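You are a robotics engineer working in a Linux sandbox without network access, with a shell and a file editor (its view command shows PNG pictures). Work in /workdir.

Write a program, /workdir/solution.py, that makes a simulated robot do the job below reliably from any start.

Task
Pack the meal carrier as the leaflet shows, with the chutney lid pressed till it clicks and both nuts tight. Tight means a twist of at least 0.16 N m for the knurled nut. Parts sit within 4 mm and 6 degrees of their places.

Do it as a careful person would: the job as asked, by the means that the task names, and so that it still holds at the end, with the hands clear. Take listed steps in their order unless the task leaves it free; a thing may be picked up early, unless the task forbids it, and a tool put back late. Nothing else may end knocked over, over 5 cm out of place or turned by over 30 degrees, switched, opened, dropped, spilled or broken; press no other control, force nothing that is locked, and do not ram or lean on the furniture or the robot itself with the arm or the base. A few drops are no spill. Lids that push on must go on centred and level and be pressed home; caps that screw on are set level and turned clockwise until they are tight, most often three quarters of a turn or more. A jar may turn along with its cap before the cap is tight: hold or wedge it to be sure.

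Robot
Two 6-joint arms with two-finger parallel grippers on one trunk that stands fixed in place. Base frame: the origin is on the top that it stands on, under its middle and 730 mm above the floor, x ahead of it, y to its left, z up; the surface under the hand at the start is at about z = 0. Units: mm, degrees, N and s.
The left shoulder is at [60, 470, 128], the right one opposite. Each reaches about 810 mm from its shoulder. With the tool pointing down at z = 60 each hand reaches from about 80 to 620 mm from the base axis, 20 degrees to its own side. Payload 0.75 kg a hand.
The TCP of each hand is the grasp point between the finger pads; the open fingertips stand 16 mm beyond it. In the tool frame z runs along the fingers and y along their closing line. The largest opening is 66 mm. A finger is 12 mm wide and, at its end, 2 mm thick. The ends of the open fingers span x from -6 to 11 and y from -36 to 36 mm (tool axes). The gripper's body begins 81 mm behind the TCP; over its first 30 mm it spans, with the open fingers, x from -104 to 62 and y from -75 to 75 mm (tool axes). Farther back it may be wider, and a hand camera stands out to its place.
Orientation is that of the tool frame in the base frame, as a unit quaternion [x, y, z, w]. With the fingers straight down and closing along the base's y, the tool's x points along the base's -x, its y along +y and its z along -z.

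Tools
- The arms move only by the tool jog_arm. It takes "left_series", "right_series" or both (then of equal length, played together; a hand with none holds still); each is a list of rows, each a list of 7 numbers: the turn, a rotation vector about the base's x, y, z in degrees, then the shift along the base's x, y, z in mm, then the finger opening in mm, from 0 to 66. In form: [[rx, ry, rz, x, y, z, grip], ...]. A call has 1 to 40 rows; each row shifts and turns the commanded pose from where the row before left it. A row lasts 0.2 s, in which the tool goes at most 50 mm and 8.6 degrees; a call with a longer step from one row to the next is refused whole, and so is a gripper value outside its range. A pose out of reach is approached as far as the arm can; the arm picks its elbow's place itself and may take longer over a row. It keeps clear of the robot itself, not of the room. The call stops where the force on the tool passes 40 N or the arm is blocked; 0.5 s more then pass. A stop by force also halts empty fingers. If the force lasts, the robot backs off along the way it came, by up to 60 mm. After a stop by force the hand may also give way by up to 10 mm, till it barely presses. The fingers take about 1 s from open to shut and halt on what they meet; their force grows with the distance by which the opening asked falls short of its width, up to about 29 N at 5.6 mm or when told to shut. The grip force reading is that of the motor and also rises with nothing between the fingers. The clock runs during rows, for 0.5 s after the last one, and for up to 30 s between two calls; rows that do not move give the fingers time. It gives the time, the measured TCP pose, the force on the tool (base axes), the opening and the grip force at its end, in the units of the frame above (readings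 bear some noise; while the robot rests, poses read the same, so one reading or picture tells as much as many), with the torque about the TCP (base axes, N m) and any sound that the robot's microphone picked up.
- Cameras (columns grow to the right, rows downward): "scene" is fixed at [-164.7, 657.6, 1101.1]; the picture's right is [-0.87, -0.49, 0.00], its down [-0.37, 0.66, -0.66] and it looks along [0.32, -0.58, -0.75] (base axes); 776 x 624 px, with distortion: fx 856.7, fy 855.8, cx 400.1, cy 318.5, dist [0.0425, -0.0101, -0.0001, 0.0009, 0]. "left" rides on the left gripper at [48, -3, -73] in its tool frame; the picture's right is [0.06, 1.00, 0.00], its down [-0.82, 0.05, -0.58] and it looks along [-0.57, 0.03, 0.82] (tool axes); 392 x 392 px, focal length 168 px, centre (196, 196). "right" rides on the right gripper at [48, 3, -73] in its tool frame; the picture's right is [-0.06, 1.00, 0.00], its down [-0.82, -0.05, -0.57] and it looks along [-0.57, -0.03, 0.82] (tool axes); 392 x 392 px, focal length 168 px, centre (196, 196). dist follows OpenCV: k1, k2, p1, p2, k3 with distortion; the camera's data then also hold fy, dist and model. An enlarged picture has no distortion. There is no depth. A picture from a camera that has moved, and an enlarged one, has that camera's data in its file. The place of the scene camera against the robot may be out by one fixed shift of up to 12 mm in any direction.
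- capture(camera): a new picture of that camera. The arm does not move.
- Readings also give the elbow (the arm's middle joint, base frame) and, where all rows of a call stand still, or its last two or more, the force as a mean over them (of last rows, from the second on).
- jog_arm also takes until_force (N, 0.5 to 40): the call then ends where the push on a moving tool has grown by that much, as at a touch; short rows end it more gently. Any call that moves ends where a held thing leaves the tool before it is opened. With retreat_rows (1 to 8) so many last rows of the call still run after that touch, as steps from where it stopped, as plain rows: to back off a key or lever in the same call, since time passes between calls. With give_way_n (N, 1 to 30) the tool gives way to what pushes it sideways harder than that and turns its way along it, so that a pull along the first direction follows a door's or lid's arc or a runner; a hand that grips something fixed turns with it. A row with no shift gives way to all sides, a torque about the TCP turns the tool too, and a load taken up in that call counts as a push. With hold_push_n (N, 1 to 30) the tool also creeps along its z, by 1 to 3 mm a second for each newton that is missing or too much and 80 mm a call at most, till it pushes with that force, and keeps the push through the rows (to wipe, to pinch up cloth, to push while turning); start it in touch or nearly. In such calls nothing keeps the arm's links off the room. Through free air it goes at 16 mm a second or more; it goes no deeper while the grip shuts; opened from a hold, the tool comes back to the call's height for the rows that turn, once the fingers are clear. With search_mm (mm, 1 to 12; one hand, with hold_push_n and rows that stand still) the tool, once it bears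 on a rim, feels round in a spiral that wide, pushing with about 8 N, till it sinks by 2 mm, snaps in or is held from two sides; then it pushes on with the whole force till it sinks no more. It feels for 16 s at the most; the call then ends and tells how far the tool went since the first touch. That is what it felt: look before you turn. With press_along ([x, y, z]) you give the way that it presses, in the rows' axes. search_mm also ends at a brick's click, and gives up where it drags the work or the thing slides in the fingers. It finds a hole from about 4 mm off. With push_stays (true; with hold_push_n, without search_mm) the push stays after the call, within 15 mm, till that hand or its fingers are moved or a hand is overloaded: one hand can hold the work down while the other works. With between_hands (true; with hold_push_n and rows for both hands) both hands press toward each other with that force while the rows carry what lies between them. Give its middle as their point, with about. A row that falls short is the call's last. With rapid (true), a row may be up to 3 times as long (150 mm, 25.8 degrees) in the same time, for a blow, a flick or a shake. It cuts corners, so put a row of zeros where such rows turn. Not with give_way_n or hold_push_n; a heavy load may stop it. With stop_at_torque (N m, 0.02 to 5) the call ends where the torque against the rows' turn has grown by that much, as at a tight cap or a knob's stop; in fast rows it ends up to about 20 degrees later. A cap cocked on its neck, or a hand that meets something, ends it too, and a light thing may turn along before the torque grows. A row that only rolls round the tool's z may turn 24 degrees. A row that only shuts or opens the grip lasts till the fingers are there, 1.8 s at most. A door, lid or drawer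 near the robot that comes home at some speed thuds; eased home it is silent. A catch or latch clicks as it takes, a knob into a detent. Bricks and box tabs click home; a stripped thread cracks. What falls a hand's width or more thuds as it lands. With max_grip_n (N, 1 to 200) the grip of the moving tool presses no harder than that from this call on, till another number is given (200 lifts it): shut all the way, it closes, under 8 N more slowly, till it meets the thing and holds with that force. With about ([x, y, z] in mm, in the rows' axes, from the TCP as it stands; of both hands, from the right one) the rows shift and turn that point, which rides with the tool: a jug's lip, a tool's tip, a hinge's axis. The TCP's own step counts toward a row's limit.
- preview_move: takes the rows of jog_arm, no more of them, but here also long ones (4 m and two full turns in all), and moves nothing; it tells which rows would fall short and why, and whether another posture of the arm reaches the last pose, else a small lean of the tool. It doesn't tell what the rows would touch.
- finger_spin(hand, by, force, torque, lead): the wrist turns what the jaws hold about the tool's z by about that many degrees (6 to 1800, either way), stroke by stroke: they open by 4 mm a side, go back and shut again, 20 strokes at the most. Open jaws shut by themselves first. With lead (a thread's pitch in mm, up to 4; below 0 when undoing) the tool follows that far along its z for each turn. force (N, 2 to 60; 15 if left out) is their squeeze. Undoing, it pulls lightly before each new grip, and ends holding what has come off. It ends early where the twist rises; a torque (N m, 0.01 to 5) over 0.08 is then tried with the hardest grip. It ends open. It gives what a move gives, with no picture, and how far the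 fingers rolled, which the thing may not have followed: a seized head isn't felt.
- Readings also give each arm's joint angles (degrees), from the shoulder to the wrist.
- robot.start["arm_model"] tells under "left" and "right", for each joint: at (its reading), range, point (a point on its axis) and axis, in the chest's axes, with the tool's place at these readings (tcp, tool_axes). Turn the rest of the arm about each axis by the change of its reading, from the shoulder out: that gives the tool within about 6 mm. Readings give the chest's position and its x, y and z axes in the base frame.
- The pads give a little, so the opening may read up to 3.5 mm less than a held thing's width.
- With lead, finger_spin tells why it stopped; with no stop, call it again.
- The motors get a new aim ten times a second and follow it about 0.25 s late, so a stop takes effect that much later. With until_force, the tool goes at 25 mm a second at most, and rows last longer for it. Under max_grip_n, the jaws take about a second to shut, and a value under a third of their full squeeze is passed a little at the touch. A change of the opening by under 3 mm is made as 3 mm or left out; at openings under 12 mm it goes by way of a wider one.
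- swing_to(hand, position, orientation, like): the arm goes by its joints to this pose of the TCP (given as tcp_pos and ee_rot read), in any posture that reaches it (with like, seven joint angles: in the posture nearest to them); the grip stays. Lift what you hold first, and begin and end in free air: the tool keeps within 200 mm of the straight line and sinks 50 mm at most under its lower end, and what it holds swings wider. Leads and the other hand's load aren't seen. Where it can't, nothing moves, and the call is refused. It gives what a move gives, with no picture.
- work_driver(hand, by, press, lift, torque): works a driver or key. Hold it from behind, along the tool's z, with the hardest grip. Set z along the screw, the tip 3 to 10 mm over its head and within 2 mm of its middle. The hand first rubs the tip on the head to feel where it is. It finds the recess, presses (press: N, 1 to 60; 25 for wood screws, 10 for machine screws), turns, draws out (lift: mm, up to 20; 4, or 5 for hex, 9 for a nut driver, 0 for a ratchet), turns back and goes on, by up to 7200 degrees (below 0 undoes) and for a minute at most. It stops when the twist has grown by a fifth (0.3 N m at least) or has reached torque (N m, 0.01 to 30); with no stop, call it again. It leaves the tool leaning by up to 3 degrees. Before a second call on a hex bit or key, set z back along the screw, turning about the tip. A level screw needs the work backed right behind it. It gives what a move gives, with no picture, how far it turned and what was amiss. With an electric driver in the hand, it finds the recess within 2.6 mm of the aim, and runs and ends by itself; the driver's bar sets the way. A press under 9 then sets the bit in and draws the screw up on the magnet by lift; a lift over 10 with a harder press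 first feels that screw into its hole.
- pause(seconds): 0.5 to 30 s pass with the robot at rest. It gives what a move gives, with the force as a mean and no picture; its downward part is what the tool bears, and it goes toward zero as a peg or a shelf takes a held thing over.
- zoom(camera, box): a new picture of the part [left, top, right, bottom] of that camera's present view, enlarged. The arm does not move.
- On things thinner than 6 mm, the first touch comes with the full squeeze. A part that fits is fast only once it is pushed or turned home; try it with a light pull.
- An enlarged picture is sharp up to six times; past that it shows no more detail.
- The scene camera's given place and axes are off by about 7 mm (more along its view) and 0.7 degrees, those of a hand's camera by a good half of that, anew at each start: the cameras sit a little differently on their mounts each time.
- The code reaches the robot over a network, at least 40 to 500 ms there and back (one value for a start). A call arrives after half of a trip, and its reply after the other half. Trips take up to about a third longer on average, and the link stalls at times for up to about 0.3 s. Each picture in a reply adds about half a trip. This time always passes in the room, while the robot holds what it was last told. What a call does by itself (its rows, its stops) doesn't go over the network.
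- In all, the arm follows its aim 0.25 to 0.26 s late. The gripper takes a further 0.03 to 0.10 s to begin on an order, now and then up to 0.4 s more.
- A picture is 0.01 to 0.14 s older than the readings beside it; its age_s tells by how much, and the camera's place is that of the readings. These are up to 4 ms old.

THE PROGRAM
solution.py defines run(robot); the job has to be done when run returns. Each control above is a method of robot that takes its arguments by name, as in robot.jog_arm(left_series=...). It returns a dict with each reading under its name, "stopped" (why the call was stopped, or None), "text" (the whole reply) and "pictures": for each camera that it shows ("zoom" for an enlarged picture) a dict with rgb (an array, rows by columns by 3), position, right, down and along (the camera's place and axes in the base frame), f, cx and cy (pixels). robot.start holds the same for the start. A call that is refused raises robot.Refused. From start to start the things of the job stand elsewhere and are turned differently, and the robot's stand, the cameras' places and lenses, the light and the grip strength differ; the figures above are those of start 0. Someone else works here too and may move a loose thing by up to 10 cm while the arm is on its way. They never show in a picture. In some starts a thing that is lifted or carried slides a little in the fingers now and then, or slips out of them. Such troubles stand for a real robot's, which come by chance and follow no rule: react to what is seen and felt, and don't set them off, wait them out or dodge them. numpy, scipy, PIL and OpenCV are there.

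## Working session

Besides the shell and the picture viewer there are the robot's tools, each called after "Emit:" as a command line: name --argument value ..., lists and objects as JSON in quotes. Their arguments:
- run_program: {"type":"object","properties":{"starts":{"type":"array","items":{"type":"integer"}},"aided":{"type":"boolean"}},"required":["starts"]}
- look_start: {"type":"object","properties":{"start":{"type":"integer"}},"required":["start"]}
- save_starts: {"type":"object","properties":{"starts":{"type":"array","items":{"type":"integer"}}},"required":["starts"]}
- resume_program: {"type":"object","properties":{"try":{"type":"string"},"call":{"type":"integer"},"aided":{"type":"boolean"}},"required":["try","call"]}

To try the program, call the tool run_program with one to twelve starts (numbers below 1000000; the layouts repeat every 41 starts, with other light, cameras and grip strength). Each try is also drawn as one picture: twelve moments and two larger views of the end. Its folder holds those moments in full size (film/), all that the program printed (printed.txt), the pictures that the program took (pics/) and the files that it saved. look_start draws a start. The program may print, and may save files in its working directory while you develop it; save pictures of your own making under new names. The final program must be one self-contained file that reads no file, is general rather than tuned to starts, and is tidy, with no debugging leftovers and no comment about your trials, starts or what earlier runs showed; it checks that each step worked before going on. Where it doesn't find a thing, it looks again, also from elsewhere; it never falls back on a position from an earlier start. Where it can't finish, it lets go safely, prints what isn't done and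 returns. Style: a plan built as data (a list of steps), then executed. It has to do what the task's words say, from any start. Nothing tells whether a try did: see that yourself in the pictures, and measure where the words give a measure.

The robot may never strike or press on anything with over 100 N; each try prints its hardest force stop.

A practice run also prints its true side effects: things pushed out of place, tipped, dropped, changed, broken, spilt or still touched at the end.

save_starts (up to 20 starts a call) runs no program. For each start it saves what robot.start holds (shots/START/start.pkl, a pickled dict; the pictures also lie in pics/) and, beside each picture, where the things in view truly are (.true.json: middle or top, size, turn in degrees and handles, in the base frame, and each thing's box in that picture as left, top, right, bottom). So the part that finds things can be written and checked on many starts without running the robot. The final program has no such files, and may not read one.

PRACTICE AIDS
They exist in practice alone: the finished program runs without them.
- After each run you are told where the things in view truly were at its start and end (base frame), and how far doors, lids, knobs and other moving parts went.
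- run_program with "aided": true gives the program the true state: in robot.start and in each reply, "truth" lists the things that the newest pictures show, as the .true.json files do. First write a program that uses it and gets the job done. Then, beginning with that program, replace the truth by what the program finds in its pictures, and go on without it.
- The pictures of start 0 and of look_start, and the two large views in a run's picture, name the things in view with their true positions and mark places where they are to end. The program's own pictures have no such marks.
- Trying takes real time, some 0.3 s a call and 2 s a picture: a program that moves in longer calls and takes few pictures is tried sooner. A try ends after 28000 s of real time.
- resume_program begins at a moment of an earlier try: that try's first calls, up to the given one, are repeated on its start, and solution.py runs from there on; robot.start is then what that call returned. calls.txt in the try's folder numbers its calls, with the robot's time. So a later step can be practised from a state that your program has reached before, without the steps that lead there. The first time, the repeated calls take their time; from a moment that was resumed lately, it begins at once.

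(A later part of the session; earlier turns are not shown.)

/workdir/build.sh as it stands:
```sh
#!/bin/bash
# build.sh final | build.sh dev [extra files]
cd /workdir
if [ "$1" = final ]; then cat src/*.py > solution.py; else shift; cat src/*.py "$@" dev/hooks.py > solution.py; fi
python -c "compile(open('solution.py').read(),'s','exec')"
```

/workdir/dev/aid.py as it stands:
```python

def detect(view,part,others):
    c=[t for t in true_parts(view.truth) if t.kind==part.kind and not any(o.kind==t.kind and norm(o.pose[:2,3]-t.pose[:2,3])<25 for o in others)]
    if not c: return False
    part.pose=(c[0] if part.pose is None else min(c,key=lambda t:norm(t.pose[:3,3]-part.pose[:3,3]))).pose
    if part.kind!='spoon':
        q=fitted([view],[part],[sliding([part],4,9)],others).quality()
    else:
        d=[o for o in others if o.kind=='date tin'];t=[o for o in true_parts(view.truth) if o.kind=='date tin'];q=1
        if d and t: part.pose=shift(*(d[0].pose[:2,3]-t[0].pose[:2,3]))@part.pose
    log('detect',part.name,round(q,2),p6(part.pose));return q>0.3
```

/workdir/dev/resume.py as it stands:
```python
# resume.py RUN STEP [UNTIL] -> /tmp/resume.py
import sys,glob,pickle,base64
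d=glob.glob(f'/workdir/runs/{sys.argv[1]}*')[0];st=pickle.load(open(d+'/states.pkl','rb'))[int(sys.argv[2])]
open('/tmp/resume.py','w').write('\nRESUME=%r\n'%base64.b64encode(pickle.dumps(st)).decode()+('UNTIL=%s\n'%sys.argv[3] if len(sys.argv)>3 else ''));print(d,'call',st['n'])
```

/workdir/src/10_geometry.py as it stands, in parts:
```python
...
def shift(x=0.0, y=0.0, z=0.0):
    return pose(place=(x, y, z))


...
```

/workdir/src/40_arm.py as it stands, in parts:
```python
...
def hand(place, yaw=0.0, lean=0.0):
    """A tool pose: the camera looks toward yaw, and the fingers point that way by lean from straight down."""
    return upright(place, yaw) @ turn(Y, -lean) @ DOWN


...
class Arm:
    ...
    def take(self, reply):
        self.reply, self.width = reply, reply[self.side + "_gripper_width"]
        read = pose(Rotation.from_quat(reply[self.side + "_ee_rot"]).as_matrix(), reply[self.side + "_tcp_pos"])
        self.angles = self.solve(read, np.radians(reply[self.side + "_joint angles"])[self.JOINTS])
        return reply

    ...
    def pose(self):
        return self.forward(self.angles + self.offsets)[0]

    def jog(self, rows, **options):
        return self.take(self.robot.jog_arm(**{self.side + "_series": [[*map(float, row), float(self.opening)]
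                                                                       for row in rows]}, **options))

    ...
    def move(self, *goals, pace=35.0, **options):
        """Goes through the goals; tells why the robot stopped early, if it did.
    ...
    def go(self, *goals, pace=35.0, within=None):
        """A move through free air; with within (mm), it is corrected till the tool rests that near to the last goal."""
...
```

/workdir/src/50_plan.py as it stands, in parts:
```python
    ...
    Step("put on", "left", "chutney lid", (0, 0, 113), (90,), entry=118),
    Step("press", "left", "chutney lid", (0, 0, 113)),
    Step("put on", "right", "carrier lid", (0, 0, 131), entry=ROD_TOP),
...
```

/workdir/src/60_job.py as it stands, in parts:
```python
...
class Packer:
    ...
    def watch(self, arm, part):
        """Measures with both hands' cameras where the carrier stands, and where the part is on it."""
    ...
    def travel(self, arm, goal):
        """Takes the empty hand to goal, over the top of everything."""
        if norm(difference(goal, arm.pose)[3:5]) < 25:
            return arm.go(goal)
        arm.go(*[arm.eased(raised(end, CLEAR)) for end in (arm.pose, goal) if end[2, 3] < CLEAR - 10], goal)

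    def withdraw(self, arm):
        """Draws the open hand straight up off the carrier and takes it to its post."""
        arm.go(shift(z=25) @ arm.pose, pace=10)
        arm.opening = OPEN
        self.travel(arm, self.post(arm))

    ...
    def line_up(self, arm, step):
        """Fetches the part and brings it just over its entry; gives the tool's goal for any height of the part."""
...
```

```bash
cd /workdir; ls -la --time-style=full-iso runs/012_start0 runs/012_start1 | cut -c30-120; tail -32 runs/012_start0/log.txt | head -18 | cut -c1-220; grep -v "^ #" runs/012_start1/log.txt | cut -c1-250 | sed -n 12,120p
```

```text
4096 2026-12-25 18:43:17.091508837 +0000 .
4096 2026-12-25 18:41:00.303503068 +0000 ..
 506 1970-01-01 00:00:00.000000000 +0000 calls.txt
4096 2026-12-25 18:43:17.083508837 +0000 film
7605 1970-01-01 00:00:00.000000000 +0000 film.png
4289 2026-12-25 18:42:55.939507945 +0000 log.txt
4096 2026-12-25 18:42:47.225856358 +0000 pics
 524 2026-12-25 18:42:55.994675719 +0000 printed.txt
7457 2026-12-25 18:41:00.308295384 +0000 solution.py
6287 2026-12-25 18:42:22.163806242 +0000 states.pkl
8244 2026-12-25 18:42:55.994675719 +0000 views.pkl



 4096 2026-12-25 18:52:02.355530992 +0000 .
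 4096 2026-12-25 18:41:00.303503068 +0000 ..
 4430 1970-01-01 00:00:00.000000000 +0000 calls.txt
 4096 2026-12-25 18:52:02.335530991 +0000 film
05088 1970-01-01 00:00:00.000000000 +0000 film.png
30044 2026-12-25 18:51:36.746411110 +0000 log.txt
 4096 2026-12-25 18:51:33.934606409 +0000 pics
  526 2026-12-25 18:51:37.115529927 +0000 printed.txt
57457 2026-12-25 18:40:57.561660450 +0000 solution.py
13951 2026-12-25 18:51:36.746411110 +0000 states.pkl
47605 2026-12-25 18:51:37.115529927 +0000 views.pkl
locate frame True r:frame=0.79/398 rot [ 0.   0.  -0.3] mm [ 0.3 -1.6 -0.3] at [356.1 -66.1  -0.3] tilt [0. 0.] yaw -82.7
 #22 t=63 jog r 12  [282.0, -75.0, 68.2] F [0.3, -0.6, -1.3] w 45.0 0.1   
 #23 t=64 jog r 3  [283.0, -73.8, 70.6] F [1.9, 4.9, 0.8] w 45.0 0.2   
 #24 capture right
locate frame True r:frame=0.82/263 rot [0.  0.  0.1] mm [ 1.2  1.  -0.3] at [357.3 -65.2  -0.7] tilt [0. 0.] yaw -82.7
 #25 t=67 jog r 8  [283.7, -73.8, 33.8] F [1.6, 1.8, -0.6] w 45.0 0.1   
 #26 t=68 jog r 3  [284.6, -73.0, 36.0] F [2.7, 4.2, 0.5] w 45.0 0.1   
 #27 capture right
locate frame True r:frame=0.81/235 rot [ 0.   0.  -0.2] mm [ 0.4  0.1 -0.3] at [357.6 -65.1  -0.9] tilt [0. 0.] yaw -82.8
 #28 t=70 jog r 2 {'max_grip_n': 200} [284.6, -73.3, 35.9] F [1.1, 2.3, 0.4] w 18.1 29.1   [0.1, 0.1, 0.05]
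 #29 t=74 jog r 26  [248.6, -21.3, 59.1] F [-1.5, -2.3, -0.3] w 0.0 21.7 STOP stopped in row 10 (right hand): the held thing left the tool; the commanded pose is now the measured one ['stopped in row 10 (right hand): the
TROUBLE Trouble('the right arm was stopped (stopped in row 10 (right hand): the held thing left the tool; the commanded pose is now the measured one)')
Traceback (most recent call last):
  File "solution.py", line 1137, in run
    try: _run(spy)
         ~~~~^^^^^
  File "solution.py", line 1021, in run
    getattr(packer, step.action.replace(" ", "_"))(packer.arms[step.side], step)
detect second nut 0.85 [ 348.  -255.1    4. ] tilt [0. 0.] yaw -95.0
detect frame 0.86 [371.7 -30.8   0. ] tilt [0. 0.] yaw -85.2
=== STEP 2 set out frame from call 18 cpu 7
locate frame True r:frame=0.88/366 rot [ 0.   0.  -0.3] mm [-1.1 -2.9  1.7] at [370.6 -33.7   1.7] tilt [0. 0.] yaw -85.5
locate frame True r:frame=0.87/264 rot [0. 0. 0.] mm [ 0.7  0.1 -0. ] at [371.3 -33.7   1.7] tilt [0. 0.] yaw -85.5
locate frame True r:frame=0.86/252 rot [ 0.   0.  -0.1] mm [-0.4 -0.4 -0.2] at [370.9 -34.1   1.5] tilt [0. 0.] yaw -85.6
=== STEP 3 put on rice tin from call 43 cpu 9
locate rice tin True l:ricetin=0.85/492 rot [ 0.   0.  -0.2] mm [-0.  -1.6 -0.7] at [238.5 251.8   3.3] tilt [0. 0.] yaw -90.2
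locate rice tin True l:ricetin=0.78/375 rot [ 0.  0. -0.] mm [-0.3 -0.2  0.1] at [238.2 251.6   3.4] tilt [0. 0.] yaw -90.2
locate rice tin True l:ricetin=0.63/312 rot [ 0.   0.  -0.3] mm [-0.7 -1.2  0. ] at [237.5 250.4   3.4] tilt [0. 0.] yaw -90.6
watch rice tin [ -0.3  -0.4 166.3] tilt [-0.2  3.8] yaw 176.0 | r:frame=0.93/558 r:ricetin=0.87/510 l:frame=0.73/204 l:ricetin=0.63/313
      l rot [ 0.  -0.3 -0.1] mm [ 0.6 -0.3 -1.8] r rot [0.2 0.1 0.1] mm [ 0.  -0.1 -0.2] slip rot [ 1.   0.3 -4.2] mm [-2.5  0.1 -3.9]
      truth [  0.    2.4 162. ] tilt 4 yaw 176.0
watch rice tin [ -0.1  -0.5 142.5] tilt [0.2 0.2] yaw 179.8 | r:frame=0.93/584 r:ricetin=0.84/564 l:frame=0.72/234 l:ricetin=0.61/325
      l rot [0.2 0.  0. ] mm [-0.2 -0.2  0.6] r rot [0.  0.  0.1] mm [-0.  -0.1 -0.1] slip rot [ 0.3  0.  -0. ] mm [0.1 0.1 0. ]
      truth [  0.    1.4 142. ] tilt 0 yaw -180.0
watch rice tin [  1.5  -1.4 126.4] tilt [-0.  -0.2] yaw 179.9 | r:frame=0.93/572 r:ricetin=0.88/560 l:frame=0.71/226 l:ricetin=0.61/313
      l rot [-0.  -0.1  0.1] mm [-0.3 -0.2 -0.4] r rot [0.1 0.  0. ] mm [ 0.1  0.  -0.1] slip rot [-0.2 -0.1  0.2] mm [-0.   0.1  0.1]
      truth [  2.   -0.6 127. ] tilt 0 yaw -180.0
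watch rice tin [-0.7 -1.9 12.8] tilt [ 1.1 -0.3] yaw -179.8 | r:frame=0.91/513 r:ricetin=0.85/483 l:frame=0.69/148 l:ricetin=0.68/227
      l rot [-0.5  0.3  0.2] mm [-0.2 -0.4 -0.1] r rot [-0. -0.  0.] mm [-0.1  0.4 -0.2] slip rot [-0.7 -0.9  0.4] mm [1.  0.2 0.2]
      truth [ 0.  -1.6 11. ] tilt 1 yaw -180.0
watch rice tin [-0.9 -1.3  4.9] tilt [-0.2 -0.4] yaw -179.9 | r:frame=0.92/515 r:ricetin=0.86/478 l:frame=0.69/146 l:ricetin=0.69/226
      l rot [ 0.1 -0.  -0. ] mm [-0.2 -0.1 -0.4] r rot [ 0. -0. -0.] mm [ 0.2  0.3 -0. ] slip rot [-0.2  0.3 -0.1] mm [-0.2 -0.3 -0.1]
      truth [-1.  -1.6  5. ] tilt 0 yaw -180.0
watch rice tin [-0.9 -1.2  5.1] tilt [-0.1 -0.1] yaw 180.0 | r:frame=0.92/569 r:ricetin=0.86/503 l:frame=0.75/545 l:ricetin=0.80/422
      l rot [-0.1 -0.2 -0.1] mm [0.1 0.6 0.1] r rot [-0.1 -0.   0. ] mm [ 0.1  0.1 -0.1] 
      truth [-1.  -1.6  5. ] tilt 0 yaw -180.0
=== STEP 4 put on lentil tin from call 84 cpu 16
locate lentil tin True r:lentiltin=0.89/488 rot [ 0.   0.  -0.1] mm [-0.2  0.2  0.5] at [ 243.6 -365.     4.5] tilt [0. 0.] yaw -95.0
locate lentil tin True r:lentiltin=0.83/371 rot [0.  0.  0.1] mm [ 0.4 -0.3 -0.1] at [ 244.  -365.2    4.4] tilt [0. 0.] yaw -94.9
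locate lentil tin True r:lentiltin=0.81/268 rot [0.  0.  0.3] mm [0.4 0.1 0.3] at [ 244.5 -365.1    4.7] tilt [0. 0.] yaw -94.6
watch lentil tin [ -3.    2.2 168.5] tilt [-0.3 -3.1] yaw -0.3 | l:frame=0.75/445 l:ricetin=0.82/348 l:lentiltin=0.74/438 r:frame=0.79/138 r:ricetin=0.88/113 r:lentiltin=0.48/231
      l rot [ 0.1 -0.1  0. ] mm [-0.1 -0.7  0. ] r rot [-0.3 -0.1  0.3] mm [ 1.1  0.2 -0.1] slip rot [-0.7 -0.1  0.2] mm [ 0.1 -0.4 -0.4]
      truth [ -3.    0.4 165. ] tilt 3 yaw 0.0
watch lentil tin [  0.1   0.2 143.3] tilt [-0.1  0. ] yaw -0.1 | l:frame=0.71/474 l:ricetin=0.82/374 l:lentiltin=0.75/496 r:frame=0.84/146 r:ricetin=0.82/150 r:lentiltin=0.68/231
      l rot [-0.1 -0.   0. ] mm [-0.1  0.  -0.3] r rot [-0.1 -0.1 -0.4] mm [ 0.  -0.1 -0.4] slip rot [ 0.1 -0.2 -0.3] mm [ 0.4 -0.  -0.5]
      truth [  0.   -0.6 143. ] tilt 0 yaw 0.0
watch lentil tin [  1.   -0.  123.8] tilt [-0.1 -0.5] yaw 0.2 | l:frame=0.71/501 l:ricetin=0.78/351 l:lentiltin=0.82/492 r:frame=0.74/143 r:ricetin=0.84/148 r:lentiltin=0.69/225
      l rot [ 0.  -0.   0.1] mm [ 0.  -0.   0.1] r rot [-0.1 -0.   0. ] mm [-0.2  0.2  0.2] slip rot [-0.3 -0.1  0.1] mm [ 0.  -0.1  0.1]
      truth [  1.   -0.6 123. ] tilt 1 yaw 1.0
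watch lentil tin [ 0.8  1.2 53.3] tilt [0.2 0.2] yaw 0.1 | l:frame=0.69/520 l:ricetin=0.67/280 l:lentiltin=0.80/449 r:frame=0.89/96 r:ricetin=0.82/52 r:lentiltin=0.73/157
      l rot [ 0.1  0.2 -0.1] mm [0.1 0.4 0.8] r rot [-0.   0.  -0.1] mm [0.4 0.  0.5] slip rot [ 0.2 -0.1  0. ] mm [0. 0. 0.]
      truth [ 1.   1.4 54. ] tilt 0 yaw 0.0
watch lentil tin [-0.3  0.  46.3] tilt [0.1 0.3] yaw -0.0 | l:frame=0.66/531 l:ricetin=0.64/229 l:lentiltin=0.83/447 r:frame=0.89/94 r:ricetin=0.86/58 r:lentiltin=0.75/157
      l rot [ 0.2 -0.1  0. ] mm [-0.1 -0.1  0.1] r rot [ 0.1 -0.  -0.1] mm [ 0.2 -0.3  0. ] slip rot [ 0.3 -0.1 -0.2] mm [0.1 0.1 0.1]
      truth [ 0.   0.4 47. ] tilt 0 yaw 0.0
watch lentil tin [-0.3 -0.  46.7] tilt [-0.  -0.1] yaw -0.0 | l:frame=0.71/529 l:ricetin=0.68/230 l:lentiltin=0.83/469 r:frame=0.91/495 r:ricetin=0.76/260 r:lentiltin=0.90/536
      l rot [ 0.1 -0.   0. ] mm [ 0.  -0.2 -0.1] r rot [0.2 0.2 0.2] mm [-1.5 -0.2 -0.3] 
      truth [ 0.   0.4 47. ] tilt 0 yaw 0.0
=== STEP 5 put on date tin from call 126 cpu 27
locate date tin True l:datetin=0.85/626 rot [ 0.   0.  -0.1] mm [-1.7 -0.9 -0.9] at [388.1 252.5   3.1] tilt [0. 0.] yaw -90.1
locate date tin True l:datetin=0.77/523 rot [0.  0.  0.1] mm [-0.3 -0.7 -0.1] at [387.8 251.9   3. ] tilt [0. 0.] yaw -90.0
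locate date tin True l:datetin=0.76/427 rot [ 0.   0.  -0.1] mm [-0.  -0.2  0.3] at [387.8 251.6   3.3] tilt [0. 0.] yaw -90.1
watch date tin [ -1.4   2.1 175. ] tilt [0.4 3.8] yaw 179.3 | r:frame=0.90/395 r:ricetin=0.79/204 r:lentiltin=0.89/429 r:datetin=0.85/562 l:frame=0.68/190 l:ricetin=0.78/49 l:lentiltin=0.76/118 l:datetin=0.65/482
      l rot [-0.5  0.  -0. ] mm [ 1.1  1.8 -1.4] r rot [-0. -0. -0.] mm [-0.1 -0.  -0.1] slip rot [ 0.5 -0.1 -0.5] mm [-1.   0.9 -0.1]
      truth [ -1.    3.4 171. ] tilt 4 yaw 179.0
watch date tin [ -0.4  -0.9 141.7] tilt [-0.1 -0. ] yaw 179.8 | r:frame=0.90/427 r:ricetin=0.75/228 r:lentiltin=0.87/398 r:datetin=0.87/630 l:frame=0.65/190 l:ricetin=0.55/81 l:lentiltin=0.86/154 l:datetin=0.65/478
      l rot [0.3 0.1 0.1] mm [ 0.1 -0.9  0.9] r rot [0. 0. 0.] mm [ 0.  -0.2  0.1] slip rot [ 0.2  0.1 -0. ] mm [0.  0.1 0.1]
      truth [ -1.   -0.6 142. ] tilt 0 yaw -180.0
watch date tin [ -0.   -0.4 144.4] tilt [0. 0.] yaw -179.9 | r:frame=0.91/437 r:ricetin=0.77/228 r:lentiltin=0.88/401 r:datetin=0.86/625 l:frame=0.63/190 l:ricetin=0.60/79 l:lentiltin=0.88/154 l:datetin=0.67/479
      l rot [ 0.  0. -0.] mm [ 0.1  0.2 -0.2] r rot [-0. -0.  0.] mm [-0.   0.  -0.1] slip rot [ 0.1  0.  -0. ] mm [-0.   0.1  0.1]
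      truth [  0.    0.4 144. ] tilt 0 yaw -180.0
watch date tin [  1.1  -0.  123.9] tilt [-0.2 -0.1] yaw -180.0 | r:frame=0.91/450 r:ricetin=0.76/243 r:lentiltin=0.83/390 r:datetin=0.85/656 l:frame=0.67/191 l:ricetin=0.55/89 l:lentiltin=0.81/145 l:datetin=0.69/463
      l rot [ 0.1  0.1 -0.1] mm [-0.2 -0.4  0.4] r rot [0.1 0.  0. ] mm [ 0.  -0.1  0.2] slip rot [ 0.   0.  -0.1] mm [ 0. -0.  0.]
      truth [  1.    0.4 124. ] tilt 0 yaw -180.0
watch date tin [-0.4 -0.3 97.4] tilt [ 1.5 -0.3] yaw 179.8 | r:frame=0.90/480 r:ricetin=0.74/262 r:lentiltin=0.84/361 r:datetin=0.87/683 l:frame=0.66/170 l:ricetin=0.61/93 l:lentiltin=0.79/126 l:datetin=0.75/408
      l rot [-0.  -0.1 -0. ] mm [-0.2 -0.2  0.2] r rot [-0.1 -0.  -0. ] mm [-0.1  0.1  0. ] slip rot [-0.1 -1.5 -0. ] mm [0.8 0.  0.3]
      truth [ 0.   0.4 96. ] tilt 2 yaw -180.0
watch date tin [-0.2 -1.7 89.1] tilt [-0.2  0.1] yaw -179.9 | r:frame=0.85/480 r:ricetin=0.74/262 r:lentiltin=0.86/334 r:datetin=0.86/675 l:frame=0.72/143 l:ricetin=0.61/81 l:lentiltin=0.74/61 l:datetin=0.75/336
      l rot [-0.2 -0.  -0.2] mm [-0.2 -0.6 -0.3] r rot [-0.2 -0.1 -0.1] mm [-0.2  0.2 -0.2] slip rot [ 0.1  0.4 -0.1] mm [-0.2 -0.   0.1]
      truth [ 0.  -0.6 90. ] tilt 0 yaw -180.0
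watch date tin [-0.5 -1.1 88.4] tilt [-0.1 -0.1] yaw -179.9 | r:frame=0.91/479 r:ricetin=0.75/262 r:lentiltin=0.89/299 r:datetin=0.90/702 l:frame=0.64/517 l:ricetin=0.65/230 l:lentiltin=0.81/253 l:datetin=0.75/611
      l rot [ 0.5 -0.1  0.2] mm [-0.8 -0.1  0.2] r rot [0.1 0.1 0.1] mm [ 0.2 -0.3  0.3] 
      truth [ 0.  -0.6 89. ] tilt 0 yaw -180.0
=== STEP 6 put on chutney pot from call 170 cpu 40
locate chutney pot True l:chutneypo=0.79/361 rot [0. 0. 0.] mm [-2.9 -1.9 -2.3] at [306.4 115.2   1.7] tilt [0. 0.] yaw -122.1
locate chutney pot True l:chutneypo=0.76/471 rot [0. 0. 0.] mm [-0.5 -0.7  1.5] at [305.9 114.5   3.1] tilt [0. 0.] yaw -122.1
locate chutney pot True l:chutneypo=0.74/501 rot [0. 0. 0.] mm [-0.2 -0.4  0.6] at [305.7 114.1   3.7] tilt [0. 0.] yaw -122.1
watch chutney pot [ -3.3   2.1 176.1] tilt [0.8 1.4] yaw 90.3 | r:frame=0.91/423 r:ricetin=0.78/221 r:lentiltin=0.88/262 r:datetin=0.90/616 r:chutneypo=0.82/130 l:frame=0.38/180 l:ricetin=0.69/111 l:lentiltin=0.73/92 l:datetin=0.77/603 l:chutneypo=0.
      l rot [-0.5  0.1  0.3] mm [ 0.2 -0.2 -0.2] r rot [-0.  0.  0.] mm [-0.   0.1 -0.2] slip rot [-0.3 -0.2  0.2] mm [0.2 2.  0.9]
      truth [ -3.    3.4 176. ] tilt 2 yaw 123.0
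watch chutney pot [  0.   -0.4 109.7] tilt [ 0.3 -0.3] yaw 90.3 | r:frame=0.92/479 r:ricetin=0.75/262 r:lentiltin=0.87/299 r:datetin=0.87/616 r:chutneypo=0.95/132 l:frame=0.65/133 l:ricetin=0.86/113 l:lentiltin=0.88/88 l:datetin=0.79/475 l:chutneypo=
      l rot [ 0.1 -0.1 -0.2] mm [-0.5 -0.5  0.7] r rot [ 0. -0. -0.] mm [-0.  -0.2  0.2] slip rot [-0.3 -0.1  0.2] mm [0.  0.1 0.3]
      truth [  0.    0.4 110. ] tilt 0 yaw 122.0
watch chutney pot [-0.6 -1.3 95.7] tilt [-0.2  0.6] yaw 90.1 | r:frame=0.91/479 r:ricetin=0.73/262 r:lentiltin=0.89/299 r:datetin=0.86/592 r:chutneypo=0.98/98 l:frame=0.78/123 l:ricetin=0.85/122 l:lentiltin=0.91/95 l:datetin=0.73/470 l:chutneypo=0.85
      l rot [ 0. -0. -0.] mm [-0.3 -0.1  0.2] r rot [0. 0. 0.] mm [ 0. -0.  0.] slip rot [0.4 0.4 0.1] mm [-0.2  0.5 -0. ]
      truth [-1.  -0.6 96. ] tilt 1 yaw 122.0
watch chutney pot [-1.1 -0.6 93.1] tilt [ 0.6 -0.6] yaw 90.4 | r:frame=0.91/479 r:ricetin=0.75/262 r:lentiltin=0.75/300 r:datetin=0.84/584 r:chutneypo=0.99/94 l:frame=0.68/121 l:ricetin=0.86/126 l:lentiltin=0.80/103 l:datetin=0.71/468 l:chutneypo=0.7
      l rot [ 0.4  0.1 -0.1] mm [ 0.2 -0.7 -0.3] r rot [0.3 0.1 0.1] mm [ 0.1 -0.  -0.5] slip rot [ 0.3 -0.4  0.2] mm [ 0.3  0.2 -0.1]
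      truth [-1.   0.4 93. ] tilt 1 yaw 122.0
watch chutney pot [-0.9 -0.6 92.5] tilt [-0.1 -0.2] yaw 90.4 | r:frame=0.89/479 r:ricetin=0.76/261 r:lentiltin=0.76/300 r:datetin=0.85/655 r:chutneypo=1.00/136 l:frame=0.63/502 l:ricetin=0.67/228 l:lentiltin=0.76/254 l:datetin=0.71/560 l:chutneypo=0.
      l rot [ 0.2 -0.1  0.1] mm [0.3 1.5 0.2] r rot [-0.1 -0.2 -0.2] mm [-0.3  0.1 -0. ] 
      truth [-1.   0.4 93. ] tilt 0 yaw 122.0
=== STEP 7 put on chutney lid from call 208 cpu 50
locate chutney lid True l:chutneyli=0.93/211 rot [0. 0. 0.] mm [-1.  -0.8  2. ] at [207.2 117.    6. ] tilt [0. 0.] yaw -152.1
locate chutney lid True l:chutneyli=0.92/318 rot [ 0.  0. -0.] mm [-0.8 -0.9 -0.6] at [206.4 116.1   5.4] tilt [0. 0.] yaw -152.2
locate chutney lid True l:chutneyli=0.86/325 rot [ 0.  0. -0.] mm [-0.4 -0.3 -0.2] at [206.  115.8   5.2] tilt [0. 0.] yaw -152.2
watch chutney lid [ -0.4   2.3 173.2] tilt [0.7 2.6] yaw 90.0 | r:frame=0.89/442 r:ricetin=0.78/240 r:lentiltin=0.78/281 r:datetin=0.87/599 r:chutneypo=0.99/124 r:chutneyli=0.79/72 l:frame=0.42/192 l:ricetin=0.72/118 l:lentiltin=0.73/92 l:datetin=0.7
      l rot [-0.2 -0.   0.2] mm [ 0.2 -0.7 -0.4] r rot [ 0.  0. -0.] mm [-0. -0. -0.] slip rot [ 0.5 -0.2  0.1] mm [-0.1 -0.1 -0.4]
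      truth [  0.    5.4 173. ] tilt 3 yaw 152.0
watch chutney lid [  0.7  -0.5 123.4] tilt [-0.   1.3] yaw 90.2 | r:frame=0.88/479 r:ricetin=0.76/261 r:lentiltin=0.76/300 r:datetin=0.84/625 r:chutneypo=0.95/89 r:chutneyli=0.89/76 l:frame=0.56/135 l:ricetin=0.81/112 l:lentiltin=0.82/90 l:datetin=0.
      l rot [ 0.  -0.  -0.1] mm [-0.7 -0.5  0.2] r rot [-0. -0.  0.] mm [-0.  0.  0.] slip rot [1.2 0.1 0.1] mm [-0.3  0.6 -0.3]
      truth [  1.    1.4 124. ] tilt 1 yaw 152.0
watch chutney lid [  0.    0.2 115. ] tilt [0.3 0.1] yaw 90.1 | r:frame=0.87/479 r:ricetin=0.75/261 r:lentiltin=0.76/300 r:datetin=0.84/619 r:chutneypo=0.64/49 r:chutneyli=0.96/69 l:frame=0.66/133 l:ricetin=0.82/120 l:lentiltin=0.82/94 l:datetin=0.77
      l rot [ 0.  -0.1 -0. ] mm [ 0.  -0.1 -0.1] r rot [ 0.  0. -0.] mm [-0.   0.  -0.1] slip rot [-0.3 -0.2  0. ] mm [-0.  -0.6  0.5]
      truth [  0.    1.4 115. ] tilt 1 yaw 152.0
watch chutney lid [ -0.3   1.3 115. ] tilt [-0.2  0.2] yaw 90.2 | r:frame=0.90/479 r:ricetin=0.74/259 r:lentiltin=0.76/300 r:datetin=0.83/621 r:chutneypo=0.70/48 r:chutneyli=0.90/73 l:frame=0.56/129 l:ricetin=0.81/113 l:lentiltin=0.78/98 l:datetin=0.
      l rot [ 0.2  0.1 -0.1] mm [-0.1 -0.3  0.3] r rot [0.1 0.  0. ] mm [ 0.   0.  -0.3] slip rot [1.  0.1 0. ] mm [ 0.2 -0.2  0.6]
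```

```bash
cd /workdir
cat > dev/exp.py <<'E'

def press(self, arm, step):
    part=self.packed[step.part]
    arm.opening=0
    goal=lambda rise: arm.carrier@shift(*part.pose[:3,3])@hand((0,0,14.5+16+rise),0)@shift(x=-3.5)
    self.travel(arm,goal(20));self.watch(arm,part)
    arm.go(goal(3),pace=8,within=1)
    for n in (8,14,20,26,30):
        arm.jog([np.zeros(6)]*10,hold_push_n=n)
        if 'click' in arm.reply['text']: break
    arm.slack=np.zeros(6)
    arm.go(goal(20),pace=10);self.watch(arm,part)
    self.withdraw(arm);self.watch(arm,part)
def screw_on(self,arm,step):
    part, seat, goal = self.line_up(arm, step)
    for height in (step.entry + 1, step.entry-6):
        arm.move(goal(height), pace=5)
    self.watch(arm,part)
    arm.move(goal(step.entry-14), pace=5)
    self.watch(arm,part)
    self.held=arm.hold=None
    for i in range(6):
        z=arm.pose[2,3]
        arm.take(self.robot.finger_spin(hand=arm.side,by=360 if i==0 else 900,force=20,torque=0.22,lead=1.0))
        arm.opening=arm.width;arm.slack=np.zeros(6)
        part.pose=shift(z=arm.pose[2,3]-z)@part.pose
        self.watch(arm,part)
        if 'twist' in arm.reply['text'] or 'torque' in (arm.reply['stopped'] or ''): break
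    self.withdraw(arm);self.watch(arm,part)
    del self.loose[arm.side][part.name];self.packed[part.name]=part
Packer.press=press;Packer.screw_on=screw_on
E
sed -i 's/Step("press", "left"/Step("press", "right"/' src/50_plan.py
python dev/resume.py 012_start1 8; ./build.sh dev dev/aid.py dev/exp.py /tmp/resume.py; tail -3 runs/012_start1/calls.txt
```

```text
/workdir/runs/012_start1 call 239
237 388.6 s jog_arm
238 388.7 s zoom
239 388.8 s zoom
```

Emit:
resume_program --try "runs/012_start1" --call 239 --aided true

```text
start 1: the program ran to its end; ended at 587 s after 114 calls; force stops 0; side effects: mc handle is still touched; picture: runs/013_start1/film.png
truly, at the start (base frame, mm): meal carrier frame middle [352.0, -36.0, 84.0], turned -86.0 degrees; rice meal tin middle [235.0, 251.0, 25.0], turned -90.0 degrees; lentil meal tin middle [237.0, -367.0, 25.0], turned -95.0 degrees; date meal tin middle [385.0, 250.0, 25.0], turned -90.0 degrees; chutney pot middle [304.0, 115.0, 17.0], turned -90.0 degrees; meal carrier lid middle [370.0, -380.0, 12.0], turned -95.0 degrees; carrying handle middle [465.0, -373.0, 28.0], turned -95.0 degrees; carrier spoon middle [409.0, 110.0, 67.0], turned -90.0 degrees; chutney lid middle [204.0, 116.0, 12.0], turned -90.0 degrees; knurled nut middle [253.0, -233.0, 12.0], turned -95.0 degrees; knurled nut middle [353.0, -242.0, 12.0], turned -95.0 degrees; meal tin tray middle [310.0, 215.0, 17.0], turned -90.0 degrees; carrier parts tray middle [333.0, -341.0, 6.0], turned -95.0 degrees; meal carrier leaflet middle [626.0, -80.0, 133.0], turned -89.0 degrees
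truly, at the end (base frame, mm): meal carrier frame middle [222.0, -30.0, 84.0], turned 179.0 degrees; rice meal tin middle [223.0, -42.0, 26.0], turned -1.0 degrees; lentil meal tin middle [222.0, -44.0, 68.0], turned 179.0 degrees; date meal tin middle [222.0, -45.0, 110.0], turned -1.0 degrees; meal carrier lid middle [222.0, -45.0, 139.0], turned -1.0 degrees; carrying handle middle [223.0, -46.0, 195.0], turned -1.0 degrees; knurled nut middle [253.0, -233.0, 12.0], turned -95.0 degrees; meal tin tray middle [310.0, 215.0, 17.0], turned -90.0 degrees; carrier parts tray middle [333.0, -341.0, 6.0], turned -95.0 degrees; meal carrier leaflet middle [626.0, -80.0, 133.0], turned -89.0 degrees
))
                                                               ~~^^^^^^^^^^^^^^^^^
  File "solution.py", line 1160, in _
    try: return old(self,arm,step,*a,**k)
                ~~~^^^^^^^^^^^^^^^^^^^^^^
  File "solution.py", line 988, in put_on
    part, seat, goal = self.line_up(arm, step)
                       ~~~~~~~~~~~~^^^^^^^^^^^
  File "solution.py", line 980, in line_up
    raise Trouble(f"the {part.name} could not be lined up")
<run_path>.Trouble: the handle could not be lined up

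calls 353 pics 34 cpu 53
```

```bash
cd /workdir; ls runs | tail -2; grep -E "^(===|watch|locate|TROUBLE|      truth)|fin|hold_push|STOP|REFUSED|max_grip" runs/013*/log.txt | sed 's/|.*//' | cut -c1-420
```

```text
012_start1
013_start1
=== STEP 8 press chutney lid from call 239 cpu 1
watch chutney lid [ -0.4   0.9 115.2] tilt [-1.6 -2.1] yaw 90.3 
      truth [  0.    2.4 115. ] tilt 0 yaw 151.0
 #249 t=409 jog r 10 {'hold_push_n': 8} [224.9, -52.3, 146.0] F [0.4, 2.5, 8.6] w 0.0 16.2   [0.08, 0.04, -0.01]
 #250 t=412 jog r 10 {'hold_push_n': 14} [225.3, -51.9, 145.8] F [0.1, 2.2, 16.3] w 0.0 16.2   [-0.12, 0.08, 0.0]
 #251 t=414 jog r 10 {'hold_push_n': 20} [225.3, -51.3, 145.5] F [-0.5, -0.1, 22.0] w 0.0 16.5   [-0.07, 0.05, 0.01]
 #252 t=417 jog r 10 {'hold_push_n': 26} [225.9, -50.3, 145.4] F [-1.0, 0.8, 28.9] w 0.0 16.3   [-0.07, 0.08, -0.06]
 #253 t=419 jog r 10 {'hold_push_n': 30} [226.0, -49.8, 145.2] F [-1.9, -0.2, 32.6] w 0.0 16.3   [-0.06, 0.04, 0.0]
watch chutney lid [ -1.    1.5 115.3] tilt [-1.3  0.2] yaw 90.2 
      truth [ -1.    4.4 115. ] tilt 2 yaw 151.0
watch chutney lid [ -0.    0.3 115.2] tilt [-0.8  0.5] yaw 90.2 
      truth [  0.    2.4 115. ] tilt 0 yaw 150.0
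=== STEP 9 put on carrier lid from call 260 cpu 10
locate carrier lid True r:carrierli=0.95/433 rot [0.  0.  0.2] mm [-0.4 -0.4  1.8] at [ 377.3 -377.1    5.8] tilt [0. 0.] yaw 85.0
locate carrier lid True r:carrierli=0.94/401 rot [ 0.  0. -0.] mm [ 1.1 -0.4 -0.2] at [ 378.4 -377.5    5.5] tilt [0. 0.] yaw 85.0
locate carrier lid True r:carrierli=0.94/404 rot [ 0.   0.  -0.2] mm [ 0.4 -0.  -0.1] at [ 378.9 -377.5    5.4] tilt [0. 0.] yaw 84.9
 #270 t=450 jog r 2 {'max_grip_n': 200} [370.9, -380.8, 25.1] F [0.9, 0.4, 0.2] w 42.8 21.9   [-0.11, -0.07, -0.02]
watch carrier lid [ -2.2   1.4 176.4] tilt [-1.1 -0.5] yaw 0.2 
      truth [  0.   -0.6 174. ] tilt 1 yaw -179.0
watch carrier lid [ -0.4   0.1 169.7] tilt [-0.2 -0.2] yaw 0.4 
      truth [  1.   -0.6 168. ] tilt 0 yaw -180.0
watch carrier lid [  1.8  -0.2 156.1] tilt [ 0.3 -0.4] yaw 0.0 
      truth [  1.    0.4 153. ] tilt 1 yaw -180.0
watch carrier lid [ -1.   -1.1 128.6] tilt [-0.1  0.5] yaw 1.2 
      truth [ -1.    0.4 134. ] tilt 0 yaw -180.0
watch carrier lid [ -1.1  -1.1 127.8] tilt [2.5 1.3] yaw 1.0 
      truth [  0.7   1.4 130. ] tilt 2 yaw -180.0
 #303 t=508 jog r 2 {'max_grip_n': 200} [228.9, -53.1, 153.6] F [0.3, -0.4, 0.5] w 51.9 0.2   [0.12, -0.02, 0.03]
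watch carrier lid [  0.    1.2 130.9] tilt [-0.   0.2] yaw 0.0 
      truth [ -0.3   1.4 131. ] tilt 0 yaw -180.0
=== STEP 10 put on handle from call 307 cpu 36
locate handle True r:handle=0.91/339 rot [0.  0.  0.2] mm [-0.4  0.1  1. ] at [ 472.6 -369.8    5. ] tilt [0. 0.] yaw 85.0
locate handle True r:handle=0.90/347 rot [ 0.  0. -0.] mm [ 0.6 -0.5  0.4] at [ 473.2 -370.3    5.5] tilt [0. 0.] yaw 85.0
locate handle True r:handle=0.88/368 rot [ 0.   0.  -0.1] mm [ 0.1 -0.4  0.2] at [ 473.3 -370.7    5.7] tilt [0. 0.] yaw 84.9
 #317 t=535 jog r 2 {'max_grip_n': 200} [464.9, -372.8, 49.6] F [3.5, 0.9, 0.9] w 12.9 21.5   [-0.04, 0.17, 0.0]
watch handle [ -0.4  -2.  180.8] tilt [-0.9  0.1] yaw 0.8 
      truth [ -1.2  -1.6 179. ] tilt 1 yaw -179.0
watch handle [ -1.2   0.3 172.4] tilt [0.  0.1] yaw 0.2 
      truth [ -1.2   0.4 172. ] tilt 0 yaw -180.0
watch handle [ -1.5   1.7 174.2] tilt [-0.1 -0.1] yaw -0.3 
      truth [ -1.3   1.4 174. ] tilt 0 yaw 179.0
watch handle [ -1.1   0.3 172.4] tilt [-0.  -0.1] yaw -0.1 
      truth [ -1.2   0.4 172. ] tilt 0 yaw -180.0
watch handle [ -1.5   2.1 171.2] tilt [ 0.1 -0.5] yaw 0.1 
      truth [ -1.3   2.4 171. ] tilt 0 yaw -180.0
TROUBLE Trouble('the handle could not be lined up')
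```

```bash
cd /workdir; grep -i -n -E "click|sound|thud|hear" runs/012_start1/log.txt runs/013_start1/log.txt | cut -c1-300; tail -42 runs/012_start1/log.txt | head -24 | cut -c1-200 ; sed -n '/STEP 10/,$p' runs/013_start1/log.txt | sed 's/|.*//' | cut -c1-200 | sed -n 15,75p
```

```text
runs/012_start1/log.txt:356: #235 t=384 jog l 2 {'max_grip_n': 200} [221.2, -42.2, 140.9] F [0.9, -1.2, 1.2] w 44.7 0.0  ['heard: snap'] [0.0, 0.04, 0.0]
      l rot [ 0.  -0.  -0.1] mm [-0.7 -0.5  0.2] r rot [-0. -0.  0.] mm [-0.  0.  0.] slip rot [1.2 0.1 0.1] mm [-0.3  0.6 -0.3]
      truth [  1.    1.4 124. ] tilt 1 yaw 152.0
 #228 t=376 jog l 4  [221.5, -42.4, 144.2] F [1.5, -3.8, 0.2] w 34.7 13.4   
 #229 t=377 jog l 3  [220.6, -41.6, 141.6] F [-0.8, 1.0, -1.3] w 34.7 13.6   
 #230 zoom right [130, 35, 263, 168]
 #231 capture left
watch chutney lid [  0.    0.2 115. ] tilt [0.3 0.1] yaw 90.1 | r:frame=0.87/479 r:ricetin=0.75/261 r:lentiltin=0.76/300 r:datetin=0.84/619 r:chutneypo=0.64/49 r:chutneyli=0.96/69 l:frame=0.66/133 l:r
      l rot [ 0.  -0.1 -0. ] mm [ 0.  -0.1 -0.1] r rot [ 0.  0. -0.] mm [-0.   0.  -0.1] slip rot [-0.3 -0.2  0. ] mm [-0.  -0.6  0.5]
      truth [  0.    1.4 115. ] tilt 1 yaw 152.0
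 #232 t=381 jog l 4  [221.2, -42.3, 141.2] F [1.0, -1.6, 7.0] w 34.7 13.6   
 #233 zoom right [130, 35, 263, 168]
 #234 capture left
watch chutney lid [ -0.3   1.3 115. ] tilt [-0.2  0.2] yaw 90.2 | r:frame=0.90/479 r:ricetin=0.74/259 r:lentiltin=0.76/300 r:datetin=0.83/621 r:chutneypo=0.70/48 r:chutneyli=0.90/73 l:frame=0.56/129 l
      l rot [ 0.2  0.1 -0.1] mm [-0.1 -0.3  0.3] r rot [0.1 0.  0. ] mm [ 0.   0.  -0.3] slip rot [1.  0.1 0. ] mm [ 0.2 -0.2  0.6]
      truth [  0.    2.4 115. ] tilt 1 yaw 152.0
 #235 t=384 jog l 2 {'max_grip_n': 200} [221.2, -42.2, 140.9] F [0.9, -1.2, 1.2] w 44.7 0.0  ['heard: snap'] [0.0, 0.04, 0.0]
 #236 t=385 jog l 6  [222.9, -43.0, 162.9] F [0.3, -1.0, -0.7] w 44.7 0.0   
 #237 t=389 jog l 13  [221.9, 115.0, 273.8] F [1.1, -1.1, 0.1] w 65.6 0.1   
 #238 zoom right [130, 35, 263, 168]
 #239 zoom left [118, 13, 272, 167]
watch chutney lid [ -0.1   0.9 115.2] tilt [-0.5  0.4] yaw 90.2 | r:frame=0.92/479 r:ricetin=0.75/259 r:lentiltin=0.77/300 r:datetin=0.84/656 r:chutneypo=0.68/52 r:chutneyli=0.88/104 l:frame=0.63/506 
      l rot [0.1 0.1 0. ] mm [0.7 1.5 0.4] r rot [0. 0. 0.] mm [ 0.  -0.1  0.1] 
      truth [  0.    2.4 115. ] tilt 0 yaw 151.0
=== STEP 8 press chutney lid from call 239 cpu 61
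 #318 t=537 jog r 7  [463.5, -372.9, 78.5] F [0.5, 1.2, -1.9] w 12.9 22.5   
 #319 t=545 jog r 37  [227.8, -48.8, 226.3] F [-0.2, 1.5, -1.4] w 12.9 22.0   
 #320 zoom left [102, 15, 288, 201]
 #321 zoom right [70, 0, 326, 256]
watch handle [ -0.4  -2.  180.8] tilt [-0.9  0.1] yaw 0.8 
      l rot [-0.1 -0.1  0. ] mm [-0.1 -0.1 -0.1] r rot [-0.1  0.2 -0.6] mm [ 2.3 -1.9 -0. ] slip rot [ 0.6  0.2 -0. ] mm [ 0.  -0.5  0.7]
      truth [ -1.2  -1.6 179. ] tilt 1 yaw -179.0
 #322 t=549 jog r 3  [229.1, -48.7, 224.3] F [1.7, 3.8, 0.2] w 12.9 22.2   
 #323 t=550 jog r 4  [228.2, -51.5, 214.4] F [0.4, -1.6, -1.9] w 12.9 22.2   
 #324 t=552 jog r 3  [228.0, -51.6, 216.6] F [-1.6, -3.0, -3.7] w 12.9 21.3   
 #325 t=553 jog r 3  [228.0, -51.5, 216.7] F [0.6, 1.1, -0.9] w 12.9 21.9   
 #326 t=554 jog r 3  [228.0, -51.8, 217.2] F [-1.4, -3.3, -3.3] w 12.9 22.0   
 #327 t=555 jog r 3  [227.9, -51.1, 217.6] F [1.2, 2.4, -0.2] w 12.9 21.9   
 #328 t=556 jog r 3  [227.8, -51.0, 217.7] F [-0.4, -0.4, -2.0] w 12.9 21.7   
 #329 t=558 jog r 3  [227.7, -51.2, 217.7] F [2.7, 3.8, 0.5] w 12.9 22.2   
 #330 zoom left [103, 15, 284, 196]
 #331 zoom right [70, 0, 327, 257]
watch handle [ -1.2   0.3 172.4] tilt [0.  0.1] yaw 0.2 
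      l rot [-0.  -0.   0.1] mm [-0.1  0.   0. ] r rot [-0.   0.  -0.3] mm [0. 0. 0.] slip rot [ 0. -0. -0.] mm [ 0.  0. -0.]
      truth [ -1.2   0.4 172. ] tilt 0 yaw -180.0
 #332 t=561 jog r 3  [226.7, -50.2, 219.3] F [-1.0, -2.9, -2.0] w 12.9 22.0   
 #333 t=562 jog r 3  [227.9, -52.1, 219.6] F [-2.1, -3.4, -1.6] w 12.9 22.4   
 #334 zoom left [102, 15, 285, 198]
 #335 zoom right [68, 0, 325, 257]
watch handle [ -1.5   1.7 174.2] tilt [-0.1 -0.1] yaw -0.3 
      l rot [ 0.1  0.  -0. ] mm [ 0. -0.  0.] r rot [-0.1 -0.1  0.2] mm [-0.1 -0.   0.1] slip rot [-0.  0.  0.] mm [-0. -0. -0.]
      truth [ -1.3   1.4 174. ] tilt 0 yaw 179.0
 #336 t=567 jog r 3  [226.2, -49.5, 219.4] F [-2.4, -5.4, -4.8] w 12.9 22.1   
 #337 t=568 jog r 3  [226.8, -50.3, 219.0] F [-0.4, 0.8, -0.9] w 12.9 22.2   
 #338 t=570 jog r 3  [227.6, -51.2, 218.6] F [-1.4, -2.8, -3.2] w 12.9 22.1   
 #339 t=571 jog r 3  [227.7, -50.7, 218.7] F [-1.6, -3.8, -4.1] w 12.9 21.8   
 #340 t=572 jog r 3  [227.6, -50.5, 218.9] F [0.4, 2.0, 0.0] w 12.9 21.9   
 #341 t=573 jog r 3  [227.9, -50.6, 217.7] F [-0.7, -1.9, -2.1] w 12.9 21.5   
 #342 t=574 jog r 3  [227.6, -50.9, 217.7] F [0.3, 2.1, 0.4] w 12.9 21.6   
 #343 zoom left [103, 15, 284, 196]
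 #344 zoom right [70, 0, 327, 257]
watch handle [ -1.1   0.3 172.4] tilt [-0.  -0.1] yaw -0.1 
      l rot [ 0.  -0.   0.1] mm [-0. -0. -0.] r rot [0.1 0.  0. ] mm [ 0.  -0.2  0.1] slip rot [ 0.  0. -0.] mm [ 0.  0. -0.]
      truth [ -1.2   0.4 172. ] tilt 0 yaw -180.0
 #345 t=580 jog r 3  [227.4, -49.4, 220.6] F [-0.2, 0.4, 0.2] w 12.9 22.4   
 #346 t=581 jog r 3  [227.0, -50.3, 219.5] F [0.5, 1.7, 0.6] w 12.9 21.9   
 #347 t=582 jog r 3  [227.0, -51.7, 214.9] F [0.2, 0.4, -1.2] w 12.9 22.4   
 #348 t=583 jog r 3  [227.1, -52.1, 215.8] F [0.2, 1.7, -0.2] w 12.9 22.4   
 #349 t=584 jog r 3  [228.4, -51.5, 215.9] F [0.2, 1.2, -0.5] w 12.9 22.2   
 #350 t=585 jog r 3  [227.2, -52.6, 216.2] F [-1.9, -2.3, -2.4] w 12.9 22.1   
 #351 t=587 jog r 3  [227.9, -52.5, 216.5] F [-0.9, -4.8, -3.3] w 12.9 21.9   
 #352 zoom left [104, 15, 285, 196]
 #353 zoom right [68, 0, 325, 257]
watch handle [ -1.5   2.1 171.2] tilt [ 0.1 -0.5] yaw 0.1 
      l rot [-0.1 -0.  -0. ] mm [0.  0.2 0. ] r rot [-0.1  0.1 -0.2] mm [-0.   0.1 -0.2] slip rot [-0.  0.  0.] mm [-0. -0.  0.]
      truth [ -1.3   2.4 171. ] tilt 0 yaw -180.0
TROUBLE Trouble('the handle could not be lined up')
Traceback (most recent call last):
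  File "solution.py", line 1170, in run
    try: _run(spy)
         ~~~~^^^^^
  File "solution.py", line 1021, in run
    getattr(packer, step.action.replace(" ", "_"))(packer.arms[step.side], step)
    ~~~~~~~~~~~~~~~~~~~~~~~~~~~~~~~~~~~~~~~~~~~~~~^^^^^^^^^^^^^^^^^^^^^^^^^^^^^^
  File "solution.py", line 1095, in <lambda>
    old=getattr(cls,name);setattr(cls,name,lambda self,*a,**k: fn(old,self,*a,**k))
```

```bash
cd /workdir; cat dev/fric2.py; cat dev/fric_an.py | head -40; ls runs/010_start5 runs/011_start7; grep -c . runs/011_start7/log.txt
```

```text
def run(robot):
    out=[];rng=np.random.default_rng(1)
    A={k:Arm(robot,k) for k in('left','right')};A['left'].go(hand((250,250,260)))
    for side in('right','left'):
        a=A[side];g=a.sign;home=hand((225,-40+g*50,190));a.go(home)
        for relax,gain,wait in((1,4,0),(1,4,.5),(2,4,.5),(2,2,.5),(2,8,.8)):
            a.GAIN,a.KEEP=gain,wait;a.FRICTION=np.radians([0.21, 0.75, 0.45, 0.22, 0.33, 0.33] if relax==1 else [0.17,0.85,0.42,0.15,0.25,0.25])
            for k in range(6):
                goal=shift(*rng.uniform(-6,6,3))@home
                for i in range(4):
                    q=a.angles;a.move(goal,pace=10,relax=relax);out.append((side,(relax,gain,wait),'it%d'%i,difference(goal,a.pose),a.solve(goal,q)-q,a.angles-q))
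                
                p=a.pose
                for i,z in enumerate((-6,-40,-80)):
                    q=a.angles;a.move(shift(z=z)@p,pace=10,relax=relax);out.append((side,(relax,gain,wait),'dn%d'%i,difference(shift(z=z)@p,a.pose),a.solve(shift(z=z)@p,q)-q,a.angles-q))
                a.move(home,relax=relax)
        a.go(hand((225,g*250,260)))
    pickle.dump(out,open('fric.pkl','wb'))
import sys;sys.path.insert(0,'dev')
from lib import *
L=[e for f in glob.glob(f'runs/{sys.argv[1]}_start*/fric.pkl') for e in pickle.load(open(f,'rb'))]
for cfg in sorted({e[1] for e in L}):
    print(cfg)
    for tag in sorted({e[2] for e in L}):
        D=np.array([e[3] for e in L if e[1]==cfg and e[2]==tag]);Q=np.degrees([e[4]-e[5] for e in L if e[1]==cfg and e[2]==tag])
        if len(D): print('  ',tag,'rms mm',np.sqrt((D[:,3:]**2).mean(0)),'deg',np.degrees(np.sqrt((D[:,:3]**2).mean(0))),'lat<.7: %.2f'%np.mean(norm(D[:,3:5],axis=1)<.7),'joint',np.sqrt((Q**2).mean(0)))
for j in range(6):
    E=[e for e in L if e[1][0] and e[2][:2]=='it'];w=np.degrees([e[4][j] for e in E]);g=np.degrees([e[5][j] for e in E])
    print(j,[(b,round(float(np.mean((g*np.sign(w))[m]-abs(w[m]))),2),round(float(np.std((g*np.sign(w))[m]-abs(w[m]))),2),int(m.sum())) for a,b in zip([0,.04,.08,.15,.3,.6],[.04,.08,.15,.3,.6,5]) for m in[(abs(w)>=a)&(abs(w)<b)] if m.sum()>2])
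runs/010_start5:
calls.txt
film
film.png
fric.pkl
log.txt
pics
printed.txt
solution.py
views.pkl

runs/011_start7:
calls.txt
film
film.png
fric.pkl
log.txt
pics
printed.txt
solution.py
views.pkl
485
```

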